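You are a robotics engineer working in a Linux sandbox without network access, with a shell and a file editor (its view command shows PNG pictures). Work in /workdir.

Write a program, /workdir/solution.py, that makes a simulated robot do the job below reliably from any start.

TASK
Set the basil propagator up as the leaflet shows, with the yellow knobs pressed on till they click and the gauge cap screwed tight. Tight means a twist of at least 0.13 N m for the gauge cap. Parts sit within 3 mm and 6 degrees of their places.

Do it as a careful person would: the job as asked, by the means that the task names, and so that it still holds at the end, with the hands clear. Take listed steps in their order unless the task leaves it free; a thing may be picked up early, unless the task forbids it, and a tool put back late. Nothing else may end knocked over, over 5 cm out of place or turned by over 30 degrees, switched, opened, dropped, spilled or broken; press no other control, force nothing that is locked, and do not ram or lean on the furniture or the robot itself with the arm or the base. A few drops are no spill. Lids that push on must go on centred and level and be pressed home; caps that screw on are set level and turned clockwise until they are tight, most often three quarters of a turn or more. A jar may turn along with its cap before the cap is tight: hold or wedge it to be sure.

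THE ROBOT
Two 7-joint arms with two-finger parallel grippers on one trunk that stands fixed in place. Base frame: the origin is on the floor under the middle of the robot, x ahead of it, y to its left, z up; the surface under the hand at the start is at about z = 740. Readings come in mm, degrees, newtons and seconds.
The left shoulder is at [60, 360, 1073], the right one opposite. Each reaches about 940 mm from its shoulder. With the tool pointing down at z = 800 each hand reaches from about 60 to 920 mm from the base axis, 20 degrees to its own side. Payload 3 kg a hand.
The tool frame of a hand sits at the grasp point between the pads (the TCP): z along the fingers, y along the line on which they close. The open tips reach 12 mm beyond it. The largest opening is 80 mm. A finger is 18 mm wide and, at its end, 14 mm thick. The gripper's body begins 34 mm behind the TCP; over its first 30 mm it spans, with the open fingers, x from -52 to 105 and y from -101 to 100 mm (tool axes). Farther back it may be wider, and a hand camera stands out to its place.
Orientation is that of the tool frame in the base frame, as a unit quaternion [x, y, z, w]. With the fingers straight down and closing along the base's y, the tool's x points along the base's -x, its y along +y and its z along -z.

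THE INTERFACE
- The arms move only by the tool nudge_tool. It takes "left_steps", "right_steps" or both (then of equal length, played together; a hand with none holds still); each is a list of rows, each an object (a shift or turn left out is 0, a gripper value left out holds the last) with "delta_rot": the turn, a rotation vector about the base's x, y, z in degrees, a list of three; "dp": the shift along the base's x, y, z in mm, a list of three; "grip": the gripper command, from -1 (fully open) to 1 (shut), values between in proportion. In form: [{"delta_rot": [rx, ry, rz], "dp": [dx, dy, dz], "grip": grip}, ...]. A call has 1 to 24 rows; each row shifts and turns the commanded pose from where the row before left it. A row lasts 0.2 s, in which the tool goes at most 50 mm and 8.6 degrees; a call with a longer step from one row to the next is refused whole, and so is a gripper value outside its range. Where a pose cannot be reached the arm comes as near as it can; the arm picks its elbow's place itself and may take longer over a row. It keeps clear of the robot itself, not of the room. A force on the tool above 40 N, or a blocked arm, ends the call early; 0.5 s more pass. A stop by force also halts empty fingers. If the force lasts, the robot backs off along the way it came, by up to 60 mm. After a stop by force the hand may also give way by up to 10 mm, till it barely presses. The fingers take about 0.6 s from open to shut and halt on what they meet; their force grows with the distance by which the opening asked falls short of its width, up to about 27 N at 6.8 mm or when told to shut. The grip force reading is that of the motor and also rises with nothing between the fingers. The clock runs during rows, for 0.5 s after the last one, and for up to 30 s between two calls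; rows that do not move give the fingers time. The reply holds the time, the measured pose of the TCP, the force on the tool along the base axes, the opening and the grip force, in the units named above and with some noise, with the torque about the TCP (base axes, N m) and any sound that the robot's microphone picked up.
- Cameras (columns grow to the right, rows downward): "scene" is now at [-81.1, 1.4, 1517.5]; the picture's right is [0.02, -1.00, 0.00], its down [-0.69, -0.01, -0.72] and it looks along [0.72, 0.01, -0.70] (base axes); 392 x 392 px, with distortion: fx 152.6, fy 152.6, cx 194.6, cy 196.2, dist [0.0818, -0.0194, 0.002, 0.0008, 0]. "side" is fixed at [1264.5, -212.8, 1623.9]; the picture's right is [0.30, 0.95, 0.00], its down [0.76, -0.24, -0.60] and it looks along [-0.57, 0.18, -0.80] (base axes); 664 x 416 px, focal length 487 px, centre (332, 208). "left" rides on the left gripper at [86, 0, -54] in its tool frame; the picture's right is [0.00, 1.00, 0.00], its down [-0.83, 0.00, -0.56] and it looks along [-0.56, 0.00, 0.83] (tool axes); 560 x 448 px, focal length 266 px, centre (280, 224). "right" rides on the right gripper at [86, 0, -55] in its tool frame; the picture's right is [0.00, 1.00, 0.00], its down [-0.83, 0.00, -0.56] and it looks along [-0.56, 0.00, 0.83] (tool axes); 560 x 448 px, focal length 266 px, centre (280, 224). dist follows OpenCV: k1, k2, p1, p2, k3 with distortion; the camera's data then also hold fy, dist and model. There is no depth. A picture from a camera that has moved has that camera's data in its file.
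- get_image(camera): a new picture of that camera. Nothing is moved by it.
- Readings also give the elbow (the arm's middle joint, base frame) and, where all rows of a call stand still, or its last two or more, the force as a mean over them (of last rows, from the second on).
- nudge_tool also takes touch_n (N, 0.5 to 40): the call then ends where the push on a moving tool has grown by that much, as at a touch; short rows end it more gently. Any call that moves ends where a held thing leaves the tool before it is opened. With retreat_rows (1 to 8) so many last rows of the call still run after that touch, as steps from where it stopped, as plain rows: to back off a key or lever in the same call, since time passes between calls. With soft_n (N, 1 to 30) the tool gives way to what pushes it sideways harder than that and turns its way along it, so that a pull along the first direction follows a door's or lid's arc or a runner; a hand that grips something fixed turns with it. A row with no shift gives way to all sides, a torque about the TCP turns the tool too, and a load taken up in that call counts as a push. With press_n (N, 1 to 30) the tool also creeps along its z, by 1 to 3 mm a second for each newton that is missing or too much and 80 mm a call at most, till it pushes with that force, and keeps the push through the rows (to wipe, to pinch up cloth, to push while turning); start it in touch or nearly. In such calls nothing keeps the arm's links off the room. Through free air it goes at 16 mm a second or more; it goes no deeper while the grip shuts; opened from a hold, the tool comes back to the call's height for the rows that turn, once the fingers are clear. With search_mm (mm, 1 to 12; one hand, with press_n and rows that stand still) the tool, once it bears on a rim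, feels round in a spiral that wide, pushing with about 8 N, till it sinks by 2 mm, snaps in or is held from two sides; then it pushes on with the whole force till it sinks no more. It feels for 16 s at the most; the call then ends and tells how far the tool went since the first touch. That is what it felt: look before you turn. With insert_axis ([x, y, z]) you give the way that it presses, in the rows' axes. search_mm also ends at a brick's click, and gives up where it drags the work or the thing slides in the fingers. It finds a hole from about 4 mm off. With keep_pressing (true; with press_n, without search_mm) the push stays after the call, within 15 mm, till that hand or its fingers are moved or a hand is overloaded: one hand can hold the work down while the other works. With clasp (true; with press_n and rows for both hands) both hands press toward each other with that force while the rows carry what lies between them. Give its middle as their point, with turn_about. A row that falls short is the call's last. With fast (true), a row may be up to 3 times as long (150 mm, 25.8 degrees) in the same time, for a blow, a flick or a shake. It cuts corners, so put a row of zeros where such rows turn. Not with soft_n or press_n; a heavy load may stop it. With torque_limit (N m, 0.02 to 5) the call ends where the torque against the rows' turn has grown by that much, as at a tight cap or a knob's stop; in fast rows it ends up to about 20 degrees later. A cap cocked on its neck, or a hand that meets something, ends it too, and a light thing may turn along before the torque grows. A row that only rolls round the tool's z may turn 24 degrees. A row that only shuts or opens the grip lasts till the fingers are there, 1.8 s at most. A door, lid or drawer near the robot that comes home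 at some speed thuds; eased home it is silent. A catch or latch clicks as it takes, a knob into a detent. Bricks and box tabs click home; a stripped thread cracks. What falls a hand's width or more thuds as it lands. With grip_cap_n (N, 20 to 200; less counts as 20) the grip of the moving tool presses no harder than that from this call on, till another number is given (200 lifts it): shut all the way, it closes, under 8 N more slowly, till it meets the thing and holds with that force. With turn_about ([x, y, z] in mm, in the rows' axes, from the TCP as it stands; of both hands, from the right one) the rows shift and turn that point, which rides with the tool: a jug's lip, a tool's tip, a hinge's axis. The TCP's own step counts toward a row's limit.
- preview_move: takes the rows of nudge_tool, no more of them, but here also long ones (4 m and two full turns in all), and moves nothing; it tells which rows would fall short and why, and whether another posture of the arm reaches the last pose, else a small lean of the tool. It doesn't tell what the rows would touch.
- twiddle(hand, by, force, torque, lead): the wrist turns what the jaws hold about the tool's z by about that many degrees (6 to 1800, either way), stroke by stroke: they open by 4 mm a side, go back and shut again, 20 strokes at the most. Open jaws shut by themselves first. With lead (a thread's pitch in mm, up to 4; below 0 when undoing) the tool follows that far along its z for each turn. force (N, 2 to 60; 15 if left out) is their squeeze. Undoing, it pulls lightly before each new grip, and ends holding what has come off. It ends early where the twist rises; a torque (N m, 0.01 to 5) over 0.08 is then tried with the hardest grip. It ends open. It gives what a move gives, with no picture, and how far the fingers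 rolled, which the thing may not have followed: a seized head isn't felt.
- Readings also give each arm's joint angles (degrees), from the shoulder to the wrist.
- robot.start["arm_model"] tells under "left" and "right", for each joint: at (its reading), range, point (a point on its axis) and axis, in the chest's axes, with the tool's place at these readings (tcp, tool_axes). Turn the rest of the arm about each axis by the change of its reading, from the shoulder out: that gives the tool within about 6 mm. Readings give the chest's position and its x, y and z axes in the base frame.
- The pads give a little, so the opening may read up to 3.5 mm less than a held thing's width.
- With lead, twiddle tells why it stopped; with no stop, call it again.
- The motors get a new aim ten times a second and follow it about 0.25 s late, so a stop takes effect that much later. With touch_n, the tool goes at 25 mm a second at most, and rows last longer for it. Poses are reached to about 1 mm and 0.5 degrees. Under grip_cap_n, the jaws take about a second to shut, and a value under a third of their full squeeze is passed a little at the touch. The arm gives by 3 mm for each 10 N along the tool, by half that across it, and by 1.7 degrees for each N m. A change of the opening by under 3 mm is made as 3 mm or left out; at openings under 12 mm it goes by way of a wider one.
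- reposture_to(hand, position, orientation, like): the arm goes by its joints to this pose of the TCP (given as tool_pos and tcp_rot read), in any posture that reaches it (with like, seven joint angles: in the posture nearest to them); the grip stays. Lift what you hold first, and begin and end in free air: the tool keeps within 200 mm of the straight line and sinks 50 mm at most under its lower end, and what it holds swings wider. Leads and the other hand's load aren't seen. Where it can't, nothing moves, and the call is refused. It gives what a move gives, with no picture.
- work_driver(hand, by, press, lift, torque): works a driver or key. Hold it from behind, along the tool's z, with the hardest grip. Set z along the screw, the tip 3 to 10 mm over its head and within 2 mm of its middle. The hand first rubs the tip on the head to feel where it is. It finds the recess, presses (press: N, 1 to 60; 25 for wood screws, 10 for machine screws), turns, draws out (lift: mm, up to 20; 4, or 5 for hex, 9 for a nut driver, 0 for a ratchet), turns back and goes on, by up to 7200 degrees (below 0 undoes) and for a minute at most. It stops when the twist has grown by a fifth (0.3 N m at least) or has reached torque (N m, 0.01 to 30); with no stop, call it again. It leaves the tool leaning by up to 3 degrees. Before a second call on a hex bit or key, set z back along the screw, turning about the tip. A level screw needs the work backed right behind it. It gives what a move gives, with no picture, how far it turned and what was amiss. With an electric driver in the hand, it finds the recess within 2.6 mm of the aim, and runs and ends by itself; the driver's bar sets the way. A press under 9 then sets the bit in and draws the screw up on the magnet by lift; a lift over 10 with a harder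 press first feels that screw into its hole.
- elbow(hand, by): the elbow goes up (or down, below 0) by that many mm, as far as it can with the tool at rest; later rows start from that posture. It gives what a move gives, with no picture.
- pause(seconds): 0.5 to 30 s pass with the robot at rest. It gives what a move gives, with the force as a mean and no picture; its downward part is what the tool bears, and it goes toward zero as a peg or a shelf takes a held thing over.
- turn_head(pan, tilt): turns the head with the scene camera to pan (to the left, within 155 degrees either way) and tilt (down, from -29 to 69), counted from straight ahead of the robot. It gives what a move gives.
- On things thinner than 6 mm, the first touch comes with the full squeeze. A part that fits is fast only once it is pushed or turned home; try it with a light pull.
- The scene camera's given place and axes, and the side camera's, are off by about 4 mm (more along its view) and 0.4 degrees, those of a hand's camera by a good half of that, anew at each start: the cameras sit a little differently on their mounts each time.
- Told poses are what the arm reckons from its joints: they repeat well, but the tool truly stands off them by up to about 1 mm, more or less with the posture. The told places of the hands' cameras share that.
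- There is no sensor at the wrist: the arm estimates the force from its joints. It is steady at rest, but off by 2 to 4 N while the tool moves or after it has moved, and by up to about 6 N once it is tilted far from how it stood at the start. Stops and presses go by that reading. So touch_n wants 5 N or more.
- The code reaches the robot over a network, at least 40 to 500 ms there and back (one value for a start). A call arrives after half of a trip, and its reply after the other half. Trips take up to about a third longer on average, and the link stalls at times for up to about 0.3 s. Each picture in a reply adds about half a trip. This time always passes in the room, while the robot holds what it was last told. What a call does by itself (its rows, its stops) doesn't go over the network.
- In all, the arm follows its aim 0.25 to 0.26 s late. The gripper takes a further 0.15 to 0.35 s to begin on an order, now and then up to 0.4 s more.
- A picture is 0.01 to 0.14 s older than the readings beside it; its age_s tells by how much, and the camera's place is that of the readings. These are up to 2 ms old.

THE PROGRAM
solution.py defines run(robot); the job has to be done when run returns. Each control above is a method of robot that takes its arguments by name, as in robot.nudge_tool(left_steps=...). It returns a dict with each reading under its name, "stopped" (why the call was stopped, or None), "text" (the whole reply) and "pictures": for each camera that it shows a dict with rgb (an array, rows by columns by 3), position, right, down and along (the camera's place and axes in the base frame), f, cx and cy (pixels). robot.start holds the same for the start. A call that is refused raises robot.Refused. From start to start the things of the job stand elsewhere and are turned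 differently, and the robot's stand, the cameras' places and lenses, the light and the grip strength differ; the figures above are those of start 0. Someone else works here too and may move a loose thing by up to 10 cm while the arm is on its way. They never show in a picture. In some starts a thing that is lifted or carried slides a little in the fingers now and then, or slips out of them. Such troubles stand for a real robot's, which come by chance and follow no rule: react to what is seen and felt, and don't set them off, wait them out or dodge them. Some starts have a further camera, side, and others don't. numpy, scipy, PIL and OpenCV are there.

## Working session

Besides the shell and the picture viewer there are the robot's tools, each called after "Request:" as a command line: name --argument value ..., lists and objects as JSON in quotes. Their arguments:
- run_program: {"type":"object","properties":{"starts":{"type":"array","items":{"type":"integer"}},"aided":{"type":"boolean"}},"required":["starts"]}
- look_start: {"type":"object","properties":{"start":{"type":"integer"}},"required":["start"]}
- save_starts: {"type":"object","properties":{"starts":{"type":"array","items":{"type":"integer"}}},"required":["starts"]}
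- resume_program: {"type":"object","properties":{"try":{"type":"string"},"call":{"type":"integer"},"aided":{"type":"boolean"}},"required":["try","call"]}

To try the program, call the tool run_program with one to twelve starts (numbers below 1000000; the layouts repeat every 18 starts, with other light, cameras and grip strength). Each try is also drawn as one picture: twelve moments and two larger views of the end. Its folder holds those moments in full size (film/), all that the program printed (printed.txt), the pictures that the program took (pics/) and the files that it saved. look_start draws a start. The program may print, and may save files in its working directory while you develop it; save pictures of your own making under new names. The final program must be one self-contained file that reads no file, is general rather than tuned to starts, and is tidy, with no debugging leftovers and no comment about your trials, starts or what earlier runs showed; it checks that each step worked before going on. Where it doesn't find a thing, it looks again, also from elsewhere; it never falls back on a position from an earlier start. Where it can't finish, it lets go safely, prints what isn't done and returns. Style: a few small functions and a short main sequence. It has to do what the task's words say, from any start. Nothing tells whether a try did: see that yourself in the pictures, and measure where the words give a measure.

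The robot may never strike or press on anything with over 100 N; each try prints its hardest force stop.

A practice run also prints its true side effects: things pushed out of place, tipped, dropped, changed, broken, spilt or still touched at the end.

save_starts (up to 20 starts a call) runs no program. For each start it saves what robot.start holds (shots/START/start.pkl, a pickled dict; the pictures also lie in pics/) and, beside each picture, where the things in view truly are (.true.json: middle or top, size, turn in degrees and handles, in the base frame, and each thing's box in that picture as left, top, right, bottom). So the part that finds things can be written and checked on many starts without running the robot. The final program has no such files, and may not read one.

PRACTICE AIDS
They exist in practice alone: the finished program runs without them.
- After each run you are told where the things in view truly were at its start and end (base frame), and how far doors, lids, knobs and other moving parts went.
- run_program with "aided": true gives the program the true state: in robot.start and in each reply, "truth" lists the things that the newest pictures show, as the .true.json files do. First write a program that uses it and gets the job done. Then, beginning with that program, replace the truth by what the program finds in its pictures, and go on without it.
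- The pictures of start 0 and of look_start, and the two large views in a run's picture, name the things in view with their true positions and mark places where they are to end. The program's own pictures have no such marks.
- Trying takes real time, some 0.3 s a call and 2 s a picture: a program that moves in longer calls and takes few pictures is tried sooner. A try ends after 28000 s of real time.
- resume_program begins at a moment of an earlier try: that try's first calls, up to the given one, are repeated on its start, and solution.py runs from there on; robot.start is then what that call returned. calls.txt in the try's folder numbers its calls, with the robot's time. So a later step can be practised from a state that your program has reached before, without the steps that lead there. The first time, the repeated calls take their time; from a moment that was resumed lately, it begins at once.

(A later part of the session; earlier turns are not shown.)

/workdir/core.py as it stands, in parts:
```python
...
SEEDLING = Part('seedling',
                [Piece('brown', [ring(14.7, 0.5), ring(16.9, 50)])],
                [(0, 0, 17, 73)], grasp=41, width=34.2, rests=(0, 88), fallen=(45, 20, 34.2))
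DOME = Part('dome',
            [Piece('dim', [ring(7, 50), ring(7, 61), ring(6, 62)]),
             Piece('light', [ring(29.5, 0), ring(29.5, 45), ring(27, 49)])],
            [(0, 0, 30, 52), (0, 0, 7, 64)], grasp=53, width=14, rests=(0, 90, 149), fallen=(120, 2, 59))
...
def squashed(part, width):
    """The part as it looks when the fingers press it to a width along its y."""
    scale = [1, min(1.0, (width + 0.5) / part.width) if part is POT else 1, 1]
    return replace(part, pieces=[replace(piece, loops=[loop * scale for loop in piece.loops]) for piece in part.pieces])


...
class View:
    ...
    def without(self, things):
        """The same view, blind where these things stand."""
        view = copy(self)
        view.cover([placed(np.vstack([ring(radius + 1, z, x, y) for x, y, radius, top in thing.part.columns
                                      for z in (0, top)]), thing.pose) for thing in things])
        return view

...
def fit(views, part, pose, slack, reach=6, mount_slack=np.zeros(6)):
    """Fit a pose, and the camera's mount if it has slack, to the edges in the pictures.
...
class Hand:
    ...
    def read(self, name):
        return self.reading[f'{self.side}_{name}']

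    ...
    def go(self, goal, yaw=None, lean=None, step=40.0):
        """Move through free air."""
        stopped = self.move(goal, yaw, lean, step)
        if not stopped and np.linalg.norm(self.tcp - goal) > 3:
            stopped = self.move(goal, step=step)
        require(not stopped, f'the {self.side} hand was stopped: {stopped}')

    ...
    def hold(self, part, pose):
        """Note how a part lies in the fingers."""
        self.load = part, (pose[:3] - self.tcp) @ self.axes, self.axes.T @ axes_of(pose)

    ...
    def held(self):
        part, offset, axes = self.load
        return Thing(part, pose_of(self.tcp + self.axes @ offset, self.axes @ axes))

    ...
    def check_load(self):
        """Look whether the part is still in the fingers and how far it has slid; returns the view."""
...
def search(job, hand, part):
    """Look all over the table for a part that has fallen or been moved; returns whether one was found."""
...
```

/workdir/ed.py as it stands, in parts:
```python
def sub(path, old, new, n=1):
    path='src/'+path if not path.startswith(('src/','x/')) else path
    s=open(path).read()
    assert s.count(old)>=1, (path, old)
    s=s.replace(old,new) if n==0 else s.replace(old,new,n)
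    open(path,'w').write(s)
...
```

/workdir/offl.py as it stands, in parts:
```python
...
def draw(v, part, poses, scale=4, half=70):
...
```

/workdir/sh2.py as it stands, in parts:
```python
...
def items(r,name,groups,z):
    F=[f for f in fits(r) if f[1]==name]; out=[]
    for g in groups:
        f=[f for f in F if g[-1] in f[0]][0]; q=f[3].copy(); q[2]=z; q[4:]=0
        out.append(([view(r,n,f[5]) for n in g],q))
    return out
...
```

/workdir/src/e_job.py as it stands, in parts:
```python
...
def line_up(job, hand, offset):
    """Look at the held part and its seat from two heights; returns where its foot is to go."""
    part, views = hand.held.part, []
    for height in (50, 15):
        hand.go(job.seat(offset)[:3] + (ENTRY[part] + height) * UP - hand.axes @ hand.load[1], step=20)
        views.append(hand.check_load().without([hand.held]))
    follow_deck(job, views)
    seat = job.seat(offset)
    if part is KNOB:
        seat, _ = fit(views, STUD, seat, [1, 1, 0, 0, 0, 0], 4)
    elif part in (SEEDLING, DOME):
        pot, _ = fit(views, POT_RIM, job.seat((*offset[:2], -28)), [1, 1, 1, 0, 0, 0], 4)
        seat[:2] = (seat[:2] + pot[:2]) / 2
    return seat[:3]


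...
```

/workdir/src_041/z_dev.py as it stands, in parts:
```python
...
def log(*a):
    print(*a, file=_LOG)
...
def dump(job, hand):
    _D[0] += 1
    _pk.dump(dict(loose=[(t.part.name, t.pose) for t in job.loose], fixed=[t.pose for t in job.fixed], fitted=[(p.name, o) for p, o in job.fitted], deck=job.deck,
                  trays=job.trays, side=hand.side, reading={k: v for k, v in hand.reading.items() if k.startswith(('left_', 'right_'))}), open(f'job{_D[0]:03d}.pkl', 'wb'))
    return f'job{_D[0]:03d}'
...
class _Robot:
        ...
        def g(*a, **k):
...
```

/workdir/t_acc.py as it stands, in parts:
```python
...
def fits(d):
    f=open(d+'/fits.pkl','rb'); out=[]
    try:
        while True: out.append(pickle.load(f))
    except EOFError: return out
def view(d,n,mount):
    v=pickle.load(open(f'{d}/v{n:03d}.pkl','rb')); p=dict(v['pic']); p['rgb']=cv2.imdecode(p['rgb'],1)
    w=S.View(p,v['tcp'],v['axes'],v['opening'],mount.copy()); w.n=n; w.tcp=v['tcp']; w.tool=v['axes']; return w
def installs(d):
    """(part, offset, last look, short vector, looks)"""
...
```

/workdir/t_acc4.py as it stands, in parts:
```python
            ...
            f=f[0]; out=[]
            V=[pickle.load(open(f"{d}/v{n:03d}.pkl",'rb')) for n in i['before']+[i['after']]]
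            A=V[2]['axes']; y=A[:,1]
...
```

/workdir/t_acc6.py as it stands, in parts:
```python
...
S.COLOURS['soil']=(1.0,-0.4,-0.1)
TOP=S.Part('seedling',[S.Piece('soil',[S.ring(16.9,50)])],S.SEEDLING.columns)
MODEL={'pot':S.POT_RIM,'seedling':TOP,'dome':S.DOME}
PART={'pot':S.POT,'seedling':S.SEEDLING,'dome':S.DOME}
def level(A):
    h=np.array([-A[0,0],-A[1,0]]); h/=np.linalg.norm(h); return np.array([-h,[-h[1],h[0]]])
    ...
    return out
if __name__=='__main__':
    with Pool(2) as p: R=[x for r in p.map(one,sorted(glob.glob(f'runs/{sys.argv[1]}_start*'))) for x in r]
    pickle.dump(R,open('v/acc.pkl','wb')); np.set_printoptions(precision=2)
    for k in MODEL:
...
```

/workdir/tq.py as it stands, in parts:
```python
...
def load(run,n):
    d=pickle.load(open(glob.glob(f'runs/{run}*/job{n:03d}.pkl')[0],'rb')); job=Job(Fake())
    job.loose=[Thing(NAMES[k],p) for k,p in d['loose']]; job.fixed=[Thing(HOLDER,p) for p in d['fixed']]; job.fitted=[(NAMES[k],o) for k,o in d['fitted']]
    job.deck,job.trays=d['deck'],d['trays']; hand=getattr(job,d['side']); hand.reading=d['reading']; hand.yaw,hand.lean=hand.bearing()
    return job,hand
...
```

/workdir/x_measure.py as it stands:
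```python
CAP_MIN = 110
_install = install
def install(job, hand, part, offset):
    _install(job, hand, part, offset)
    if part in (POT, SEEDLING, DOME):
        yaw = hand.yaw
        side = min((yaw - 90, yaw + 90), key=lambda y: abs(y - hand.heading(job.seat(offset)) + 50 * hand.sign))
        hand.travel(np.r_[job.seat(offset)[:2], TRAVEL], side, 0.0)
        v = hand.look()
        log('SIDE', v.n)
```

```bash
cd /workdir && cat > t_acc7.py <<'EOF'
from t_acc6 import *
R=pickle.load(open('v/acc.pkl','rb'))
VAR={'now':[.5,.5,2,0,2,2],'x2':[2,.5,2,0,2,2],'notilt':[2,2,2,0,0,0],'zfix':[2,2,0,0,0,0],'zfix tilt':[2,2,0,0,2,2],'z.5':[2,2,.5,0,0,0]}
VAR['x2']=[2,2,2,0,2,2]
FF={}
def one(x):
    d=x['d']; F=FF.setdefault(d,fits(d)); i=x['i']; out={}
    looks=list(i['before']); k=i['looks'].index(looks[0])
    if x['part']=='seedling': looks=[i['looks'][k-1]]+looks
    for name,n in zip(['lift','h50','h15'][-len(looks):],looks):
        fs=[f for f in F if f[0]==[n] and f[1]==x['part']]
        v=view(d,n,x['mount']); prior=fs[1][2]; w=pickle.load(open(f'{d}/v{n:03d}.pkl','rb'))['opening']
        shape=S.squashed(PART[x['part']],w)
        for var,slack in VAR.items():
            pose,m=S.fit([v],shape,prior,slack,4)
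            out[name,var]=np.r_[(pose-prior)[:3]@v.tool,m]
    return out
if __name__=='__main__':
    with Pool(2) as p: O=p.map(one,R,chunksize=12)
    pickle.dump(O,open('v/acc7.pkl','wb')); np.set_printoptions(precision=2)
    for part in MODEL:
        J=[j for j,x in enumerate(R) if x['part']==part]; rest=np.array([R[j]['err']-R[j]['short']-R[j]['aim'] for j in J])
        print(part,'sd',rest.std(0))
        for key in O[J[0]]:
            s=np.array([O[j][key] for j in J]); c=np.polyfit(s[:,0],rest[:,0],1); e=rest[:,0]-s[:,0]
            print('  ',key,'mean xz',s[:,[0,2]].mean(0),'m',s[:,3].min().round(2),s[:,3].mean().round(2),'slope',c[0].round(2),'resid',(rest[:,0]-np.polyval(c,s[:,0])).std().round(2),'| direct bias',e.mean().round(2),'sd',e.std().round(2))
EOF
python t_acc7.py
```

```text
pot sd [0.56 0.29]
   ('h50', 'now') mean xz [ 0.57 -0.16] m 0.38 0.76 slope -0.03 resid 0.56 | direct bias -0.63 sd 0.7
   ('h50', 'x2') mean xz [ 1.23 -0.62] m 0.32 0.77 slope -0.03 resid 0.56 | direct bias -1.28 sd 1.17
   ('h50', 'notilt') mean xz [ 1.27 -0.64] m 0.34 0.76 slope 0.07 resid 0.56 | direct bias -1.32 sd 0.99
   ('h50', 'zfix') mean xz [ 0.39 -0.  ] m 0.32 0.74 slope 0.17 resid 0.54 | direct bias -0.45 sd 0.85
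   ('h50', 'zfix tilt') mean xz [ 0.37 -0.  ] m 0.34 0.76 slope 0.04 resid 0.56 | direct bias -0.43 sd 1.05
   ('h50', 'z.5') mean xz [ 1.   -0.45] m 0.31 0.75 slope 0.19 resid 0.55 | direct bias -1.06 sd 0.79
   ('h15', 'now') mean xz [ 1.04 -0.37] m 0.59 0.77 slope 0.3 resid 0.55 | direct bias -1.1 sd 0.6
   ('h15', 'x2') mean xz [ 2.22 -1.08] m 0.69 0.79 slope 0.2 resid 0.53 | direct bias -2.28 sd 0.88
   ('h15', 'notilt') mean xz [ 1.78 -1.09] m 0.65 0.75 slope 0.36 resid 0.49 | direct bias -1.84 sd 0.69
   ('h15', 'zfix') mean xz [ 0.18 -0.  ] m 0.62 0.73 slope 0.34 resid 0.5 | direct bias -0.24 sd 0.69
   ('h15', 'zfix tilt') mean xz [ 0.6  -0.01] m 0.68 0.78 slope 0.23 resid 0.53 | direct bias -0.65 sd 0.8
   ('h15', 'z.5') mean xz [ 1.31 -0.77] m 0.65 0.75 slope 0.47 resid 0.47 | direct bias -1.36 sd 0.59
seedling sd [0.84 0.41]
   ('lift', 'now') mean xz [ 0.01 -1.53] m 0.76 0.87 slope 1.07 resid 0.81 | direct bias -0.24 sd 0.81
   ('lift', 'x2') mean xz [ 0.04 -1.56] m 0.8 0.87 slope 0.51 resid 0.81 | direct bias -0.27 sd 0.84
   ('lift', 'notilt') mean xz [ 0.06 -1.05] m 0.75 0.85 slope 0.51 resid 0.81 | direct bias -0.29 sd 0.84
   ('lift', 'zfix') mean xz [-1.05  0.01] m 0.76 0.86 slope 0.18 resid 0.83 | direct bias 0.82 sd 0.97
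   ('lift', 'zfix tilt') mean xz [-1.27  0.01] m 0.76 0.87 slope 0.29 resid 0.83 | direct bias 1.04 sd 0.9
   ('lift', 'z.5') mean xz [-0.4 -0.6] m 0.76 0.86 slope 0.68 resid 0.79 | direct bias 0.18 sd 0.8
   ('h50', 'now') mean xz [-0.15 -1.68] m 0.75 0.9 slope 1.64 resid 0.57 | direct bias -0.08 sd 0.62
   ('h50', 'x2') mean xz [-0.28 -1.59] m 0.75 0.9 slope 0.88 resid 0.57 | direct bias 0.05 sd 0.57
   ('h50', 'notilt') mean xz [-0.28 -0.93] m 0.65 0.86 slope 0.9 resid 0.54 | direct bias 0.05 sd 0.55
   ('h50', 'zfix') mean xz [-1.42  0.01] m 0.66 0.88 slope 0.44 resid 0.74 | direct bias 1.19 sd 0.89
   ('h50', 'zfix tilt') mean xz [-1.67  0.01] m 0.71 0.9 slope 0.66 resid 0.66 | direct bias 1.45 sd 0.71
   ('h50', 'z.5') mean xz [-0.68 -0.6 ] m 0.65 0.87 slope 0.85 resid 0.58 | direct bias 0.45 sd 0.59
   ('h15', 'now') mean xz [ 0.31 -1.36] m 0.58 0.71 slope 0.91 resid 0.81 | direct bias -0.54 sd 0.81
   ('h15', 'x2') mean xz [ 1.34 -1.79] m 0.58 0.73 slope 0.5 resid 0.69 | direct bias -1.57 sd 0.84
   ('h15', 'notilt') mean xz [ 1.49 -1.8 ] m 0.57 0.73 slope 0.61 resid 0.62 | direct bias -1.72 sd 0.72
   ('h15', 'zfix') mean xz [-1.22  0.  ] m 0.47 0.7 slope 0.12 resid 0.83 | direct bias 0.99 sd 1.22
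   ('h15', 'zfix tilt') mean xz [-1.53  0.01] m 0.56 0.73 slope 0.12 resid 0.83 | direct bias 1.3 sd 1.32
   ('h15', 'z.5') mean xz [ 0.18 -0.91] m 0.57 0.71 slope 0.39 resid 0.77 | direct bias -0.41 sd 0.93
dome sd [0.62 0.42]
   ('h50', 'now') mean xz [0.47 0.77] m 0.47 0.73 slope 1.21 resid 0.44 | direct bias -0.46 sd 0.44
   ('h50', 'x2') mean xz [0.65 0.64] m 0.46 0.73 slope 0.9 resid 0.44 | direct bias -0.63 sd 0.44
   ('h50', 'notilt') mean xz [ 0.21 -0.03] m 0.35 0.64 slope 0.73 resid 0.46 | direct bias -0.19 sd 0.48
   ('h50', 'zfix') mean xz [ 0.24 -0.  ] m 0.35 0.63 slope 0.32 resid 0.57 | direct bias -0.23 sd 0.74
   ('h50', 'zfix tilt') mean xz [ 0.99 -0.01] m 0.45 0.73 slope 0.54 resid 0.53 | direct bias -0.98 sd 0.59
   ('h50', 'z.5') mean xz [ 0.2  -0.01] m 0.35 0.64 slope 0.63 resid 0.5 | direct bias -0.19 sd 0.54
   ('h15', 'now') mean xz [0.44 0.57] m 0.61 0.75 slope 1.3 resid 0.35 | direct bias -0.43 sd 0.37
   ('h15', 'x2') mean xz [0.58 0.44] m 0.61 0.74 slope 0.97 resid 0.36 | direct bias -0.57 sd 0.36
   ('h15', 'notilt') mean xz [ 0.29 -0.22] m 0.52 0.66 slope 0.9 resid 0.37 | direct bias -0.28 sd 0.38
   ('h15', 'zfix') mean xz [ 0.22 -0.  ] m 0.51 0.64 slope 0.72 resid 0.4 | direct bias -0.21 sd 0.44
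   ('h15', 'zfix tilt') mean xz [ 0.82 -0.01] m 0.61 0.75 slope 0.7 resid 0.41 | direct bias -0.81 sd 0.45
   ('h15', 'z.5') mean xz [ 0.22 -0.08] m 0.5 0.65 slope 0.85 resid 0.38 | direct bias -0.21 sd 0.39
```

```bash
cd /workdir && cat > t_fl.py <<'EOF'
import pickle,glob,sys,re,numpy as np
for d in sorted(glob.glob(f'runs/{sys.argv[1]}_start*')):
    seq=[]
    L=open(d+'/log.txt').read().split('\n'); stage={}; cur=''
    for l in L:
        if l.startswith('INSTALL'): cur=l.split()[1]
        if l.startswith('  look'): stage[int(l.split()[1])]=cur
    for f in sorted(glob.glob(d+'/t[0-9]*.pkl')):
        t={x['name']:x for x in pickle.load(open(f,'rb'))}; n=int(f[-7:-4])
        if 'level float' in t and 'planting deck' in t and t['level float']['centre'][2]<795:
            o=tuple(int(a-b) for a,b in zip(t['level float']['centre'],t['planting deck']['centre']))[:2]+(t['level float']['tilt'],)
            if not seq or seq[-1][2]!=o: seq.append((n,stage.get(n),o))
    k=next(j for j,l in enumerate(L) if l.startswith('INSTALL gauge'))
    last=[l for l in L[:k] if l.startswith('  fit float')][-1]; sh=[l for l in L[:k] if l.startswith('short [')][-1]; h=[l[8:] for l in L[:k] if l.startswith('in hand')][-2:]
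    print(d[-4:],seq[:4],'\n     ',re.search(r' d \[.*?\]',last)[0],last[-7:],sh,h)
EOF
python t_fl.py 044
```

```text
1036 [(41, 'knob', (-13, 292, 0)), (54, 'float', (0, 0, 0)), (61, 'gauge', (-1, -1, 0))] 
       d [-0.8 -0.2  0.   0.   0.   0. ] m 1.00  short [0.4 0.1 0.3] ['[ 0.2 -0.6  0.4] [0.1 0.7] 0.63', '[-0.1  0.1 -0.3] [-0.3  0. ] 0.75']
1037 [(48, 'float', (-1, 0, 0)), (53, 'gauge', (-1, -1, 0)), (55, 'gauge', (0, -1, 0)), (56, 'gauge', (-1, 0, 0))] 
       d [-0.8  0.4  0.   0.   0.   0. ] m 1.00  short [ 0.  -0.1  0.3] ['[ 0.3 -1.2  1. ] [1.2 0.5] 0.65', '[-0.3  0.5  0.2] [ 0.7 -0. ] 0.71']
1038 [(47, 'knob', (-32, 376, 0)), (55, 'knob', (-31, 375, 0)), (60, 'float', (-1, 2, 0)), (67, 'gauge', (-1, 1, 0))] 
       d [-1.2  1.9  0.   0.   0.   0. ] m 1.00  short [-0.2  0.3  0.3] ['[ 0.6 -0.3 -1.4] [-1.3 -0.9] 0.64', '[ 0.8 -0.  -0.4] [-0.9 -0.2] 0.73']
1039 [(41, 'knob', (-40, 378, 0)), (49, 'knob', (-39, 378, 0)), (54, 'float', (2, -1, 0)), (62, 'gauge', (2, 0, 0))] 
       d [ 1.3 -0.1  0.   0.   0.   0. ] m 1.00  short [ 0.7 -0.   0.7] ['[ 0.1 -0.5 -0.2] [0.4 0.4] 0.66', '[-0.3 -0.1 -1.6] [-0.3 -0.7] 0.74']
1040 [(47, 'knob', (3, 379, 0)), (66, 'float', (0, 1, 0)), (71, 'gauge', (0, 0, 0)), (73, 'gauge', (1, 1, 0))] 
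       d [-0.7  1.   0.   0.   0.   0. ] m 1.00  short [-0.1 -0.   0. ] ['[ 0.6  0.  -0.9] [-0.  -0.7] 0.67', '[-0.   0.3  0.1] [ 0.5 -0.3] 0.74']
1041 [(47, 'knob', (-13, 372, 0)), (60, 'float', (1, 0, 0)), (71, 'gauge', (0, 1, 0)), (73, 'gauge', (-1, 1, 0))] 
       d [-0.2  0.7  0.   0.   0.   0. ] m 1.00  short [ 0.1 -0.1  0.2] ['[ 0.3 -0.3 -1.3] [-0.7 -0.8] 0.66', '[ 0.3 -0.4 -1. ] [-0.4 -0.8] 0.73']
1042 [(48, 'float', (0, 0, 0)), (53, 'gauge', (0, 1, 0)), (55, 'gauge', (0, 0, 0)), (56, 'gauge', (-1, -1, 0))] 
       d [-0.6  0.8  0.   0.   0.   0. ] m 0.97  short [ 0.2  0.3 -0.2] ['[ 0.6  0.7 -0.5] [-0.5 -0.5] 0.58', '[ 0.3  0.7 -1.6] [-0.9 -1.1] 0.74']
1043 [(41, 'knob', (-31, 371, 0)), (49, 'knob', (-30, 370, 0)), (54, 'float', (0, 1, 0)), (68, 'gauge', (-1, 0, 0))] 
       d [-0.8  0.9  0.   0.   0.   0. ] m 1.00  short [-0.5  0.5 -0.6] ['[ 0.3 -1.2  0.2] [-0.2  0.1] 0.59', '[-0.2 -0.1 -0. ] [-0.2  0.6] 0.73']
1044 [(60, 'float', (1, 1, 0)), (65, 'gauge', (2, 1, 0)), (68, 'gauge', (1, 2, 0))] 
       d [-0.   1.6  0.   0.   0.   0. ] m 1.00  short [0.3 0.3 0. ] ['[0.6 0.  1.2] [0.1 2. ] 0.64', '[ 0.7  0.9 -0.9] [-0.8 -0.1] 0.75']
1046 [(48, 'float', (-1, 0, 0)), (55, 'gauge', (0, 0, 0)), (56, 'gauge', (-1, -1, 0)), (57, 'gauge', (-2, -1, 0))] 
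       d [-1.2  0.3  0.   0.   0.   0. ] m 1.00  short [0.6 0.2 0.6] ['[ 0.3 -1.3  0.6] [-0.2  0.6] 0.62', '[ 0.2  0.1 -0.1] [-0.6  0.6] 0.71']
```

```bash
cd /workdir && cat > t_fl2.py <<'EOF'
from t_acc6 import *
VAR={'now':[.5,.5,2,0,2,2],'x2':[2,2,2,0,2,2],'x3':[3,3,3,0,3,3],'zfix tilt':[2,2,0,0,2,2],'z.5 tilt':[2,2,.5,0,2,2],'notilt':[2,2,2,0,0,0]}
def one(d):
    F=fits(d); i=[i for i in installs(d) if i['part']=='float'][-1]
    f=[f for f in F if f[0]==[i['after']] and f[1]=='float'][0]; v=view(d,i['after'],f[5]); B=level(v.tool)
    out=dict(d=d,err=B@(f[3]-f[2])[:2],short=B@i['short'][:2],base=(f[3]-f[2])[:2],B=B,H=np.array(i['hand'][-2:]))
    for name,n in zip(['h50','h15'],i['before']):
        fs=[g for g in F if g[0]==[n] and g[1]=='float']; v=view(d,n,f[5]); prior=fs[1][2]
        for var,slack in VAR.items():
            pose,m=S.fit([v],S.FLOAT,prior,slack,4); out[name,var]=np.r_[(pose-prior)[:3]@v.tool,m]
        out['im'+name]=draw(v,S.FLOAT,[prior],scale=2,half=100)
    return out
if __name__=='__main__':
    with Pool(2) as p: O=p.map(one,sorted(glob.glob('runs/044_start*')+glob.glob('runs/041_start*')+glob.glob('runs/036_start*')))
    np.set_printoptions(precision=2); g=lambda n:np.array([o[n] for o in O])
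    e=g('err'); print('err',e.mean(0),e.std(0),np.sort(np.hypot(*e.T))); rest=e-g('short'); print('rest',rest.mean(0),rest.std(0))
    for key in [k for k in O[0] if isinstance(k,tuple)]:
        s=g(key); c=np.polyfit(s[:,0],rest[:,0],1); x=rest[:,0]-s[:,0]
        y=rest[:,1]-(s[:,1]-g('H')[:,1,1]-(g('H')[:,0,1] if key[0]=='h50' else 0))
        print(key,'mean xyz',s[:,:3].mean(0),'m',s[:,3].mean().round(2),'slope',c[0].round(2),'resid',(rest[:,0]-np.polyval(c,s[:,0])).std().round(2),'| direct x',x.mean().round(2),x.std().round(2),'y',y.mean().round(2),y.std().round(2))
    k=np.argsort(-np.hypot(*e.T))[:4]
    for j in k: print(O[j]['d'],O[j]['err'],O[j]['short'],O[j]['h15','x2'],O[j]['H'].tolist())
    cv2.imwrite('v/m.png',np.vstack([np.hstack([O[j][n] for j in k]) for n in('imh50','imh15')])[...,::-1])
EOF
python t_fl2.py
```

```text
err [0.96 0.3 ] [0.6  0.56] [0.07 0.33 0.63 0.69 0.72 0.82 0.9  0.93 0.94 1.02 1.04 1.05 1.15 1.21 1.22 1.22 1.26 1.26 1.26 1.27 1.31 1.34 1.38 1.39 1.4  1.47 1.49 1.55 1.68 1.7  1.77 1.78 2.04 2.24]
rest [1.12 0.23] [0.66 0.48]
('h50', 'now') mean xyz [ 0.39 -0.27  0.66] m 0.62 slope 1.79 resid 0.59 | direct x 0.73 0.6 y 0.4 0.57
('h50', 'x2') mean xyz [ 1.4  -0.41 -0.27] m 0.64 slope 0.58 resid 0.58 | direct x -0.27 0.62 y 0.54 0.56
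('h50', 'x3') mean xyz [ 1.51 -0.42 -0.36] m 0.64 slope 0.52 resid 0.58 | direct x -0.39 0.65 y 0.55 0.57
('h50', 'zfix tilt') mean xyz [ 1.32 -0.42 -0.01] m 0.64 slope 0.51 resid 0.58 | direct x -0.2 0.65 y 0.56 0.57
('h50', 'z.5 tilt') mean xyz [ 1.32 -0.42 -0.05] m 0.64 slope 0.56 resid 0.58 | direct x -0.2 0.63 y 0.56 0.57
('h50', 'notilt') mean xyz [ 1.32 -0.05 -0.58] m 0.61 slope 0.53 resid 0.61 | direct x -0.2 0.65 y 0.18 0.6
('h15', 'now') mean xyz [ 0.14  0.15 -0.03] m 0.72 slope 2.08 resid 0.5 | direct x 0.98 0.55 y 0.23 0.49
('h15', 'x2') mean xyz [ 0.42  0.17 -0.58] m 0.73 slope 0.66 resid 0.51 | direct x 0.7 0.55 y 0.21 0.49
('h15', 'x3') mean xyz [ 0.6   0.17 -0.93] m 0.73 slope 0.55 resid 0.54 | direct x 0.52 0.62 y 0.21 0.49
('h15', 'zfix tilt') mean xyz [ 0.15  0.17 -0.  ] m 0.72 slope 0.71 resid 0.5 | direct x 0.97 0.53 y 0.21 0.49
('h15', 'z.5 tilt') mean xyz [ 0.19  0.17 -0.08] m 0.72 slope 0.72 resid 0.5 | direct x 0.93 0.52 y 0.21 0.49
('h15', 'notilt') mean xyz [ 0.24  0.25 -0.18] m 0.71 slope 0.81 resid 0.51 | direct x 0.88 0.52 y 0.13 0.6
runs/044_start1038 [2.05 0.9 ] [0.34 0.13] [ 1.08 -0.07 -0.62  0.74] [[0.6, -0.3, -1.4, -1.3, -0.9, 0.64], [0.8, -0.0, -0.4, -0.9, -0.2, 0.73]]
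runs/041_start1024 [2.04 0.08] [-0.28 -0.14] [ 0.84  0.3  -0.49  0.78] [[0.2, 0.3, 0.1, -0.3, -0.4, 0.55], [0.6, 0.3, -0.3, -0.3, -0.8, 0.75]]
runs/036_start314 [1.66 0.64] [0.03 0.22] [-0.13  0.05 -0.97  0.69] [[0.6, 0.6, 4.5, -0.2, 0.4, 0.55], [-0.3, 0.0, -0.3, 0.3, 0.2, 0.69]]
runs/036_start311 [1.37 1.13] [-0.55  0.62] [1.25 0.17 0.05 0.74] [[0.5, -0.2, 1.4, -0.1, 0.4, 0.67], [0.9, 0.2, 0.4, -0.6, -0.5, 0.73]]
```

View /workdir/v/m.png

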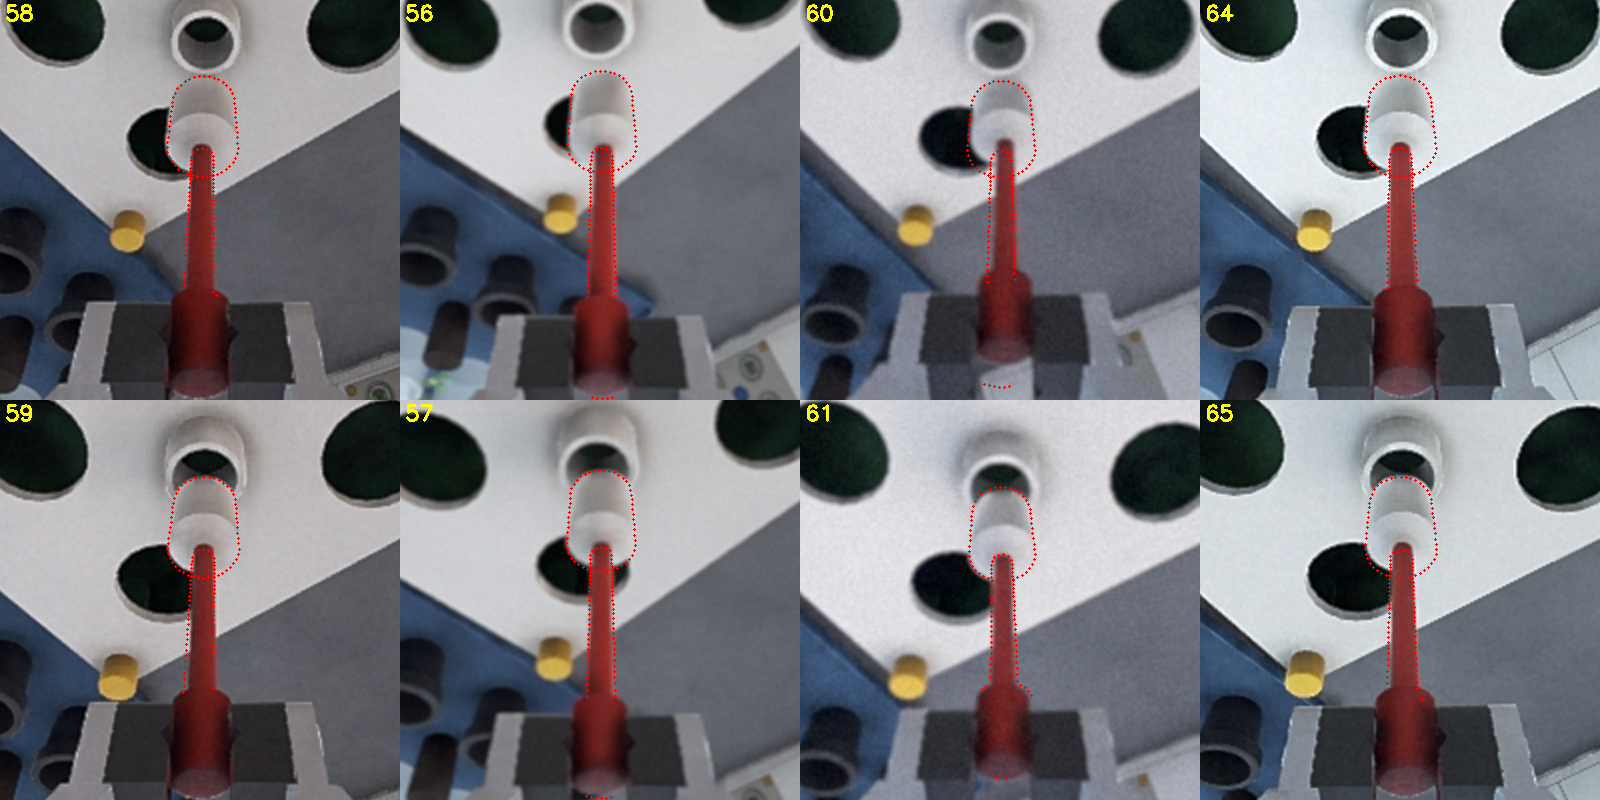

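```bash
cd /workdir && grep -n "views.append(hand.check_load" src/e_job.py && python - <<'EOF'
from ed import *
sub('e_job.py', '''    """Look at the held part and its seat from two heights; returns where its foot is to go."""
''', '''    """Look at the held part and its seat from two heights; returns where its foot is to go.

    Nothing guides a seedling or a dome to its place, so its creep along the pads is taken up too."""
''')
sub('e_job.py', """        views.append(hand.check_load().without([hand.held]))
""", """        view = hand.check_load()
        if part in (SEEDLING, DOME) and not views:
            pose, _ = fit([view], part, hand.held.pose, [2, 2, 2, 0, 0, 0], 4)
            hand.hold(part, np.r_[pose[:2], hand.held.pose[2:]])
        views.append(view.without([hand.held]))
""")
EOF
./build.sh x_measure.py; diff src_041/e_job.py src/e_job.py
```

```text
385:        views.append(hand.check_load().without([hand.held]))
undefined set()
unused {'__init__', '_'}
 unused in slide_tank {'job'}
long [] lines 1504
12a13,14
> # The height over its seat to which a part is lowered; at a pot the fingertips must stay off the deck.
> RELEASE = {KNOB: -2, FLOAT: 0, CAP: -2, POT: 1.3, SEEDLING: 0, DOME: 0}
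379c381,383
<     """Look at the held part and its seat from two heights; returns where its foot is to go."""
---
>     """Look at the held part and its seat from two heights; returns where its foot is to go.
> 
>     Nothing guides a seedling or a dome to its place, so its creep along the pads is taken up too."""
383c387,391
<         views.append(hand.check_load().without([hand.held]))
---
>         view = hand.check_load()
>         if part in (SEEDLING, DOME) and not views:
>             pose, _ = fit([view], part, hand.held.pose, [2, 2, 2, 0, 0, 0], 4)
>             hand.hold(part, np.r_[pose[:2], hand.held.pose[2:]])
>         views.append(view.without([hand.held]))
400c408
<         short = hand.lower(goal - 2 * UP * (part in (KNOB, CAP)))
---
>         short = hand.lower(goal + RELEASE[part] * UP)
```

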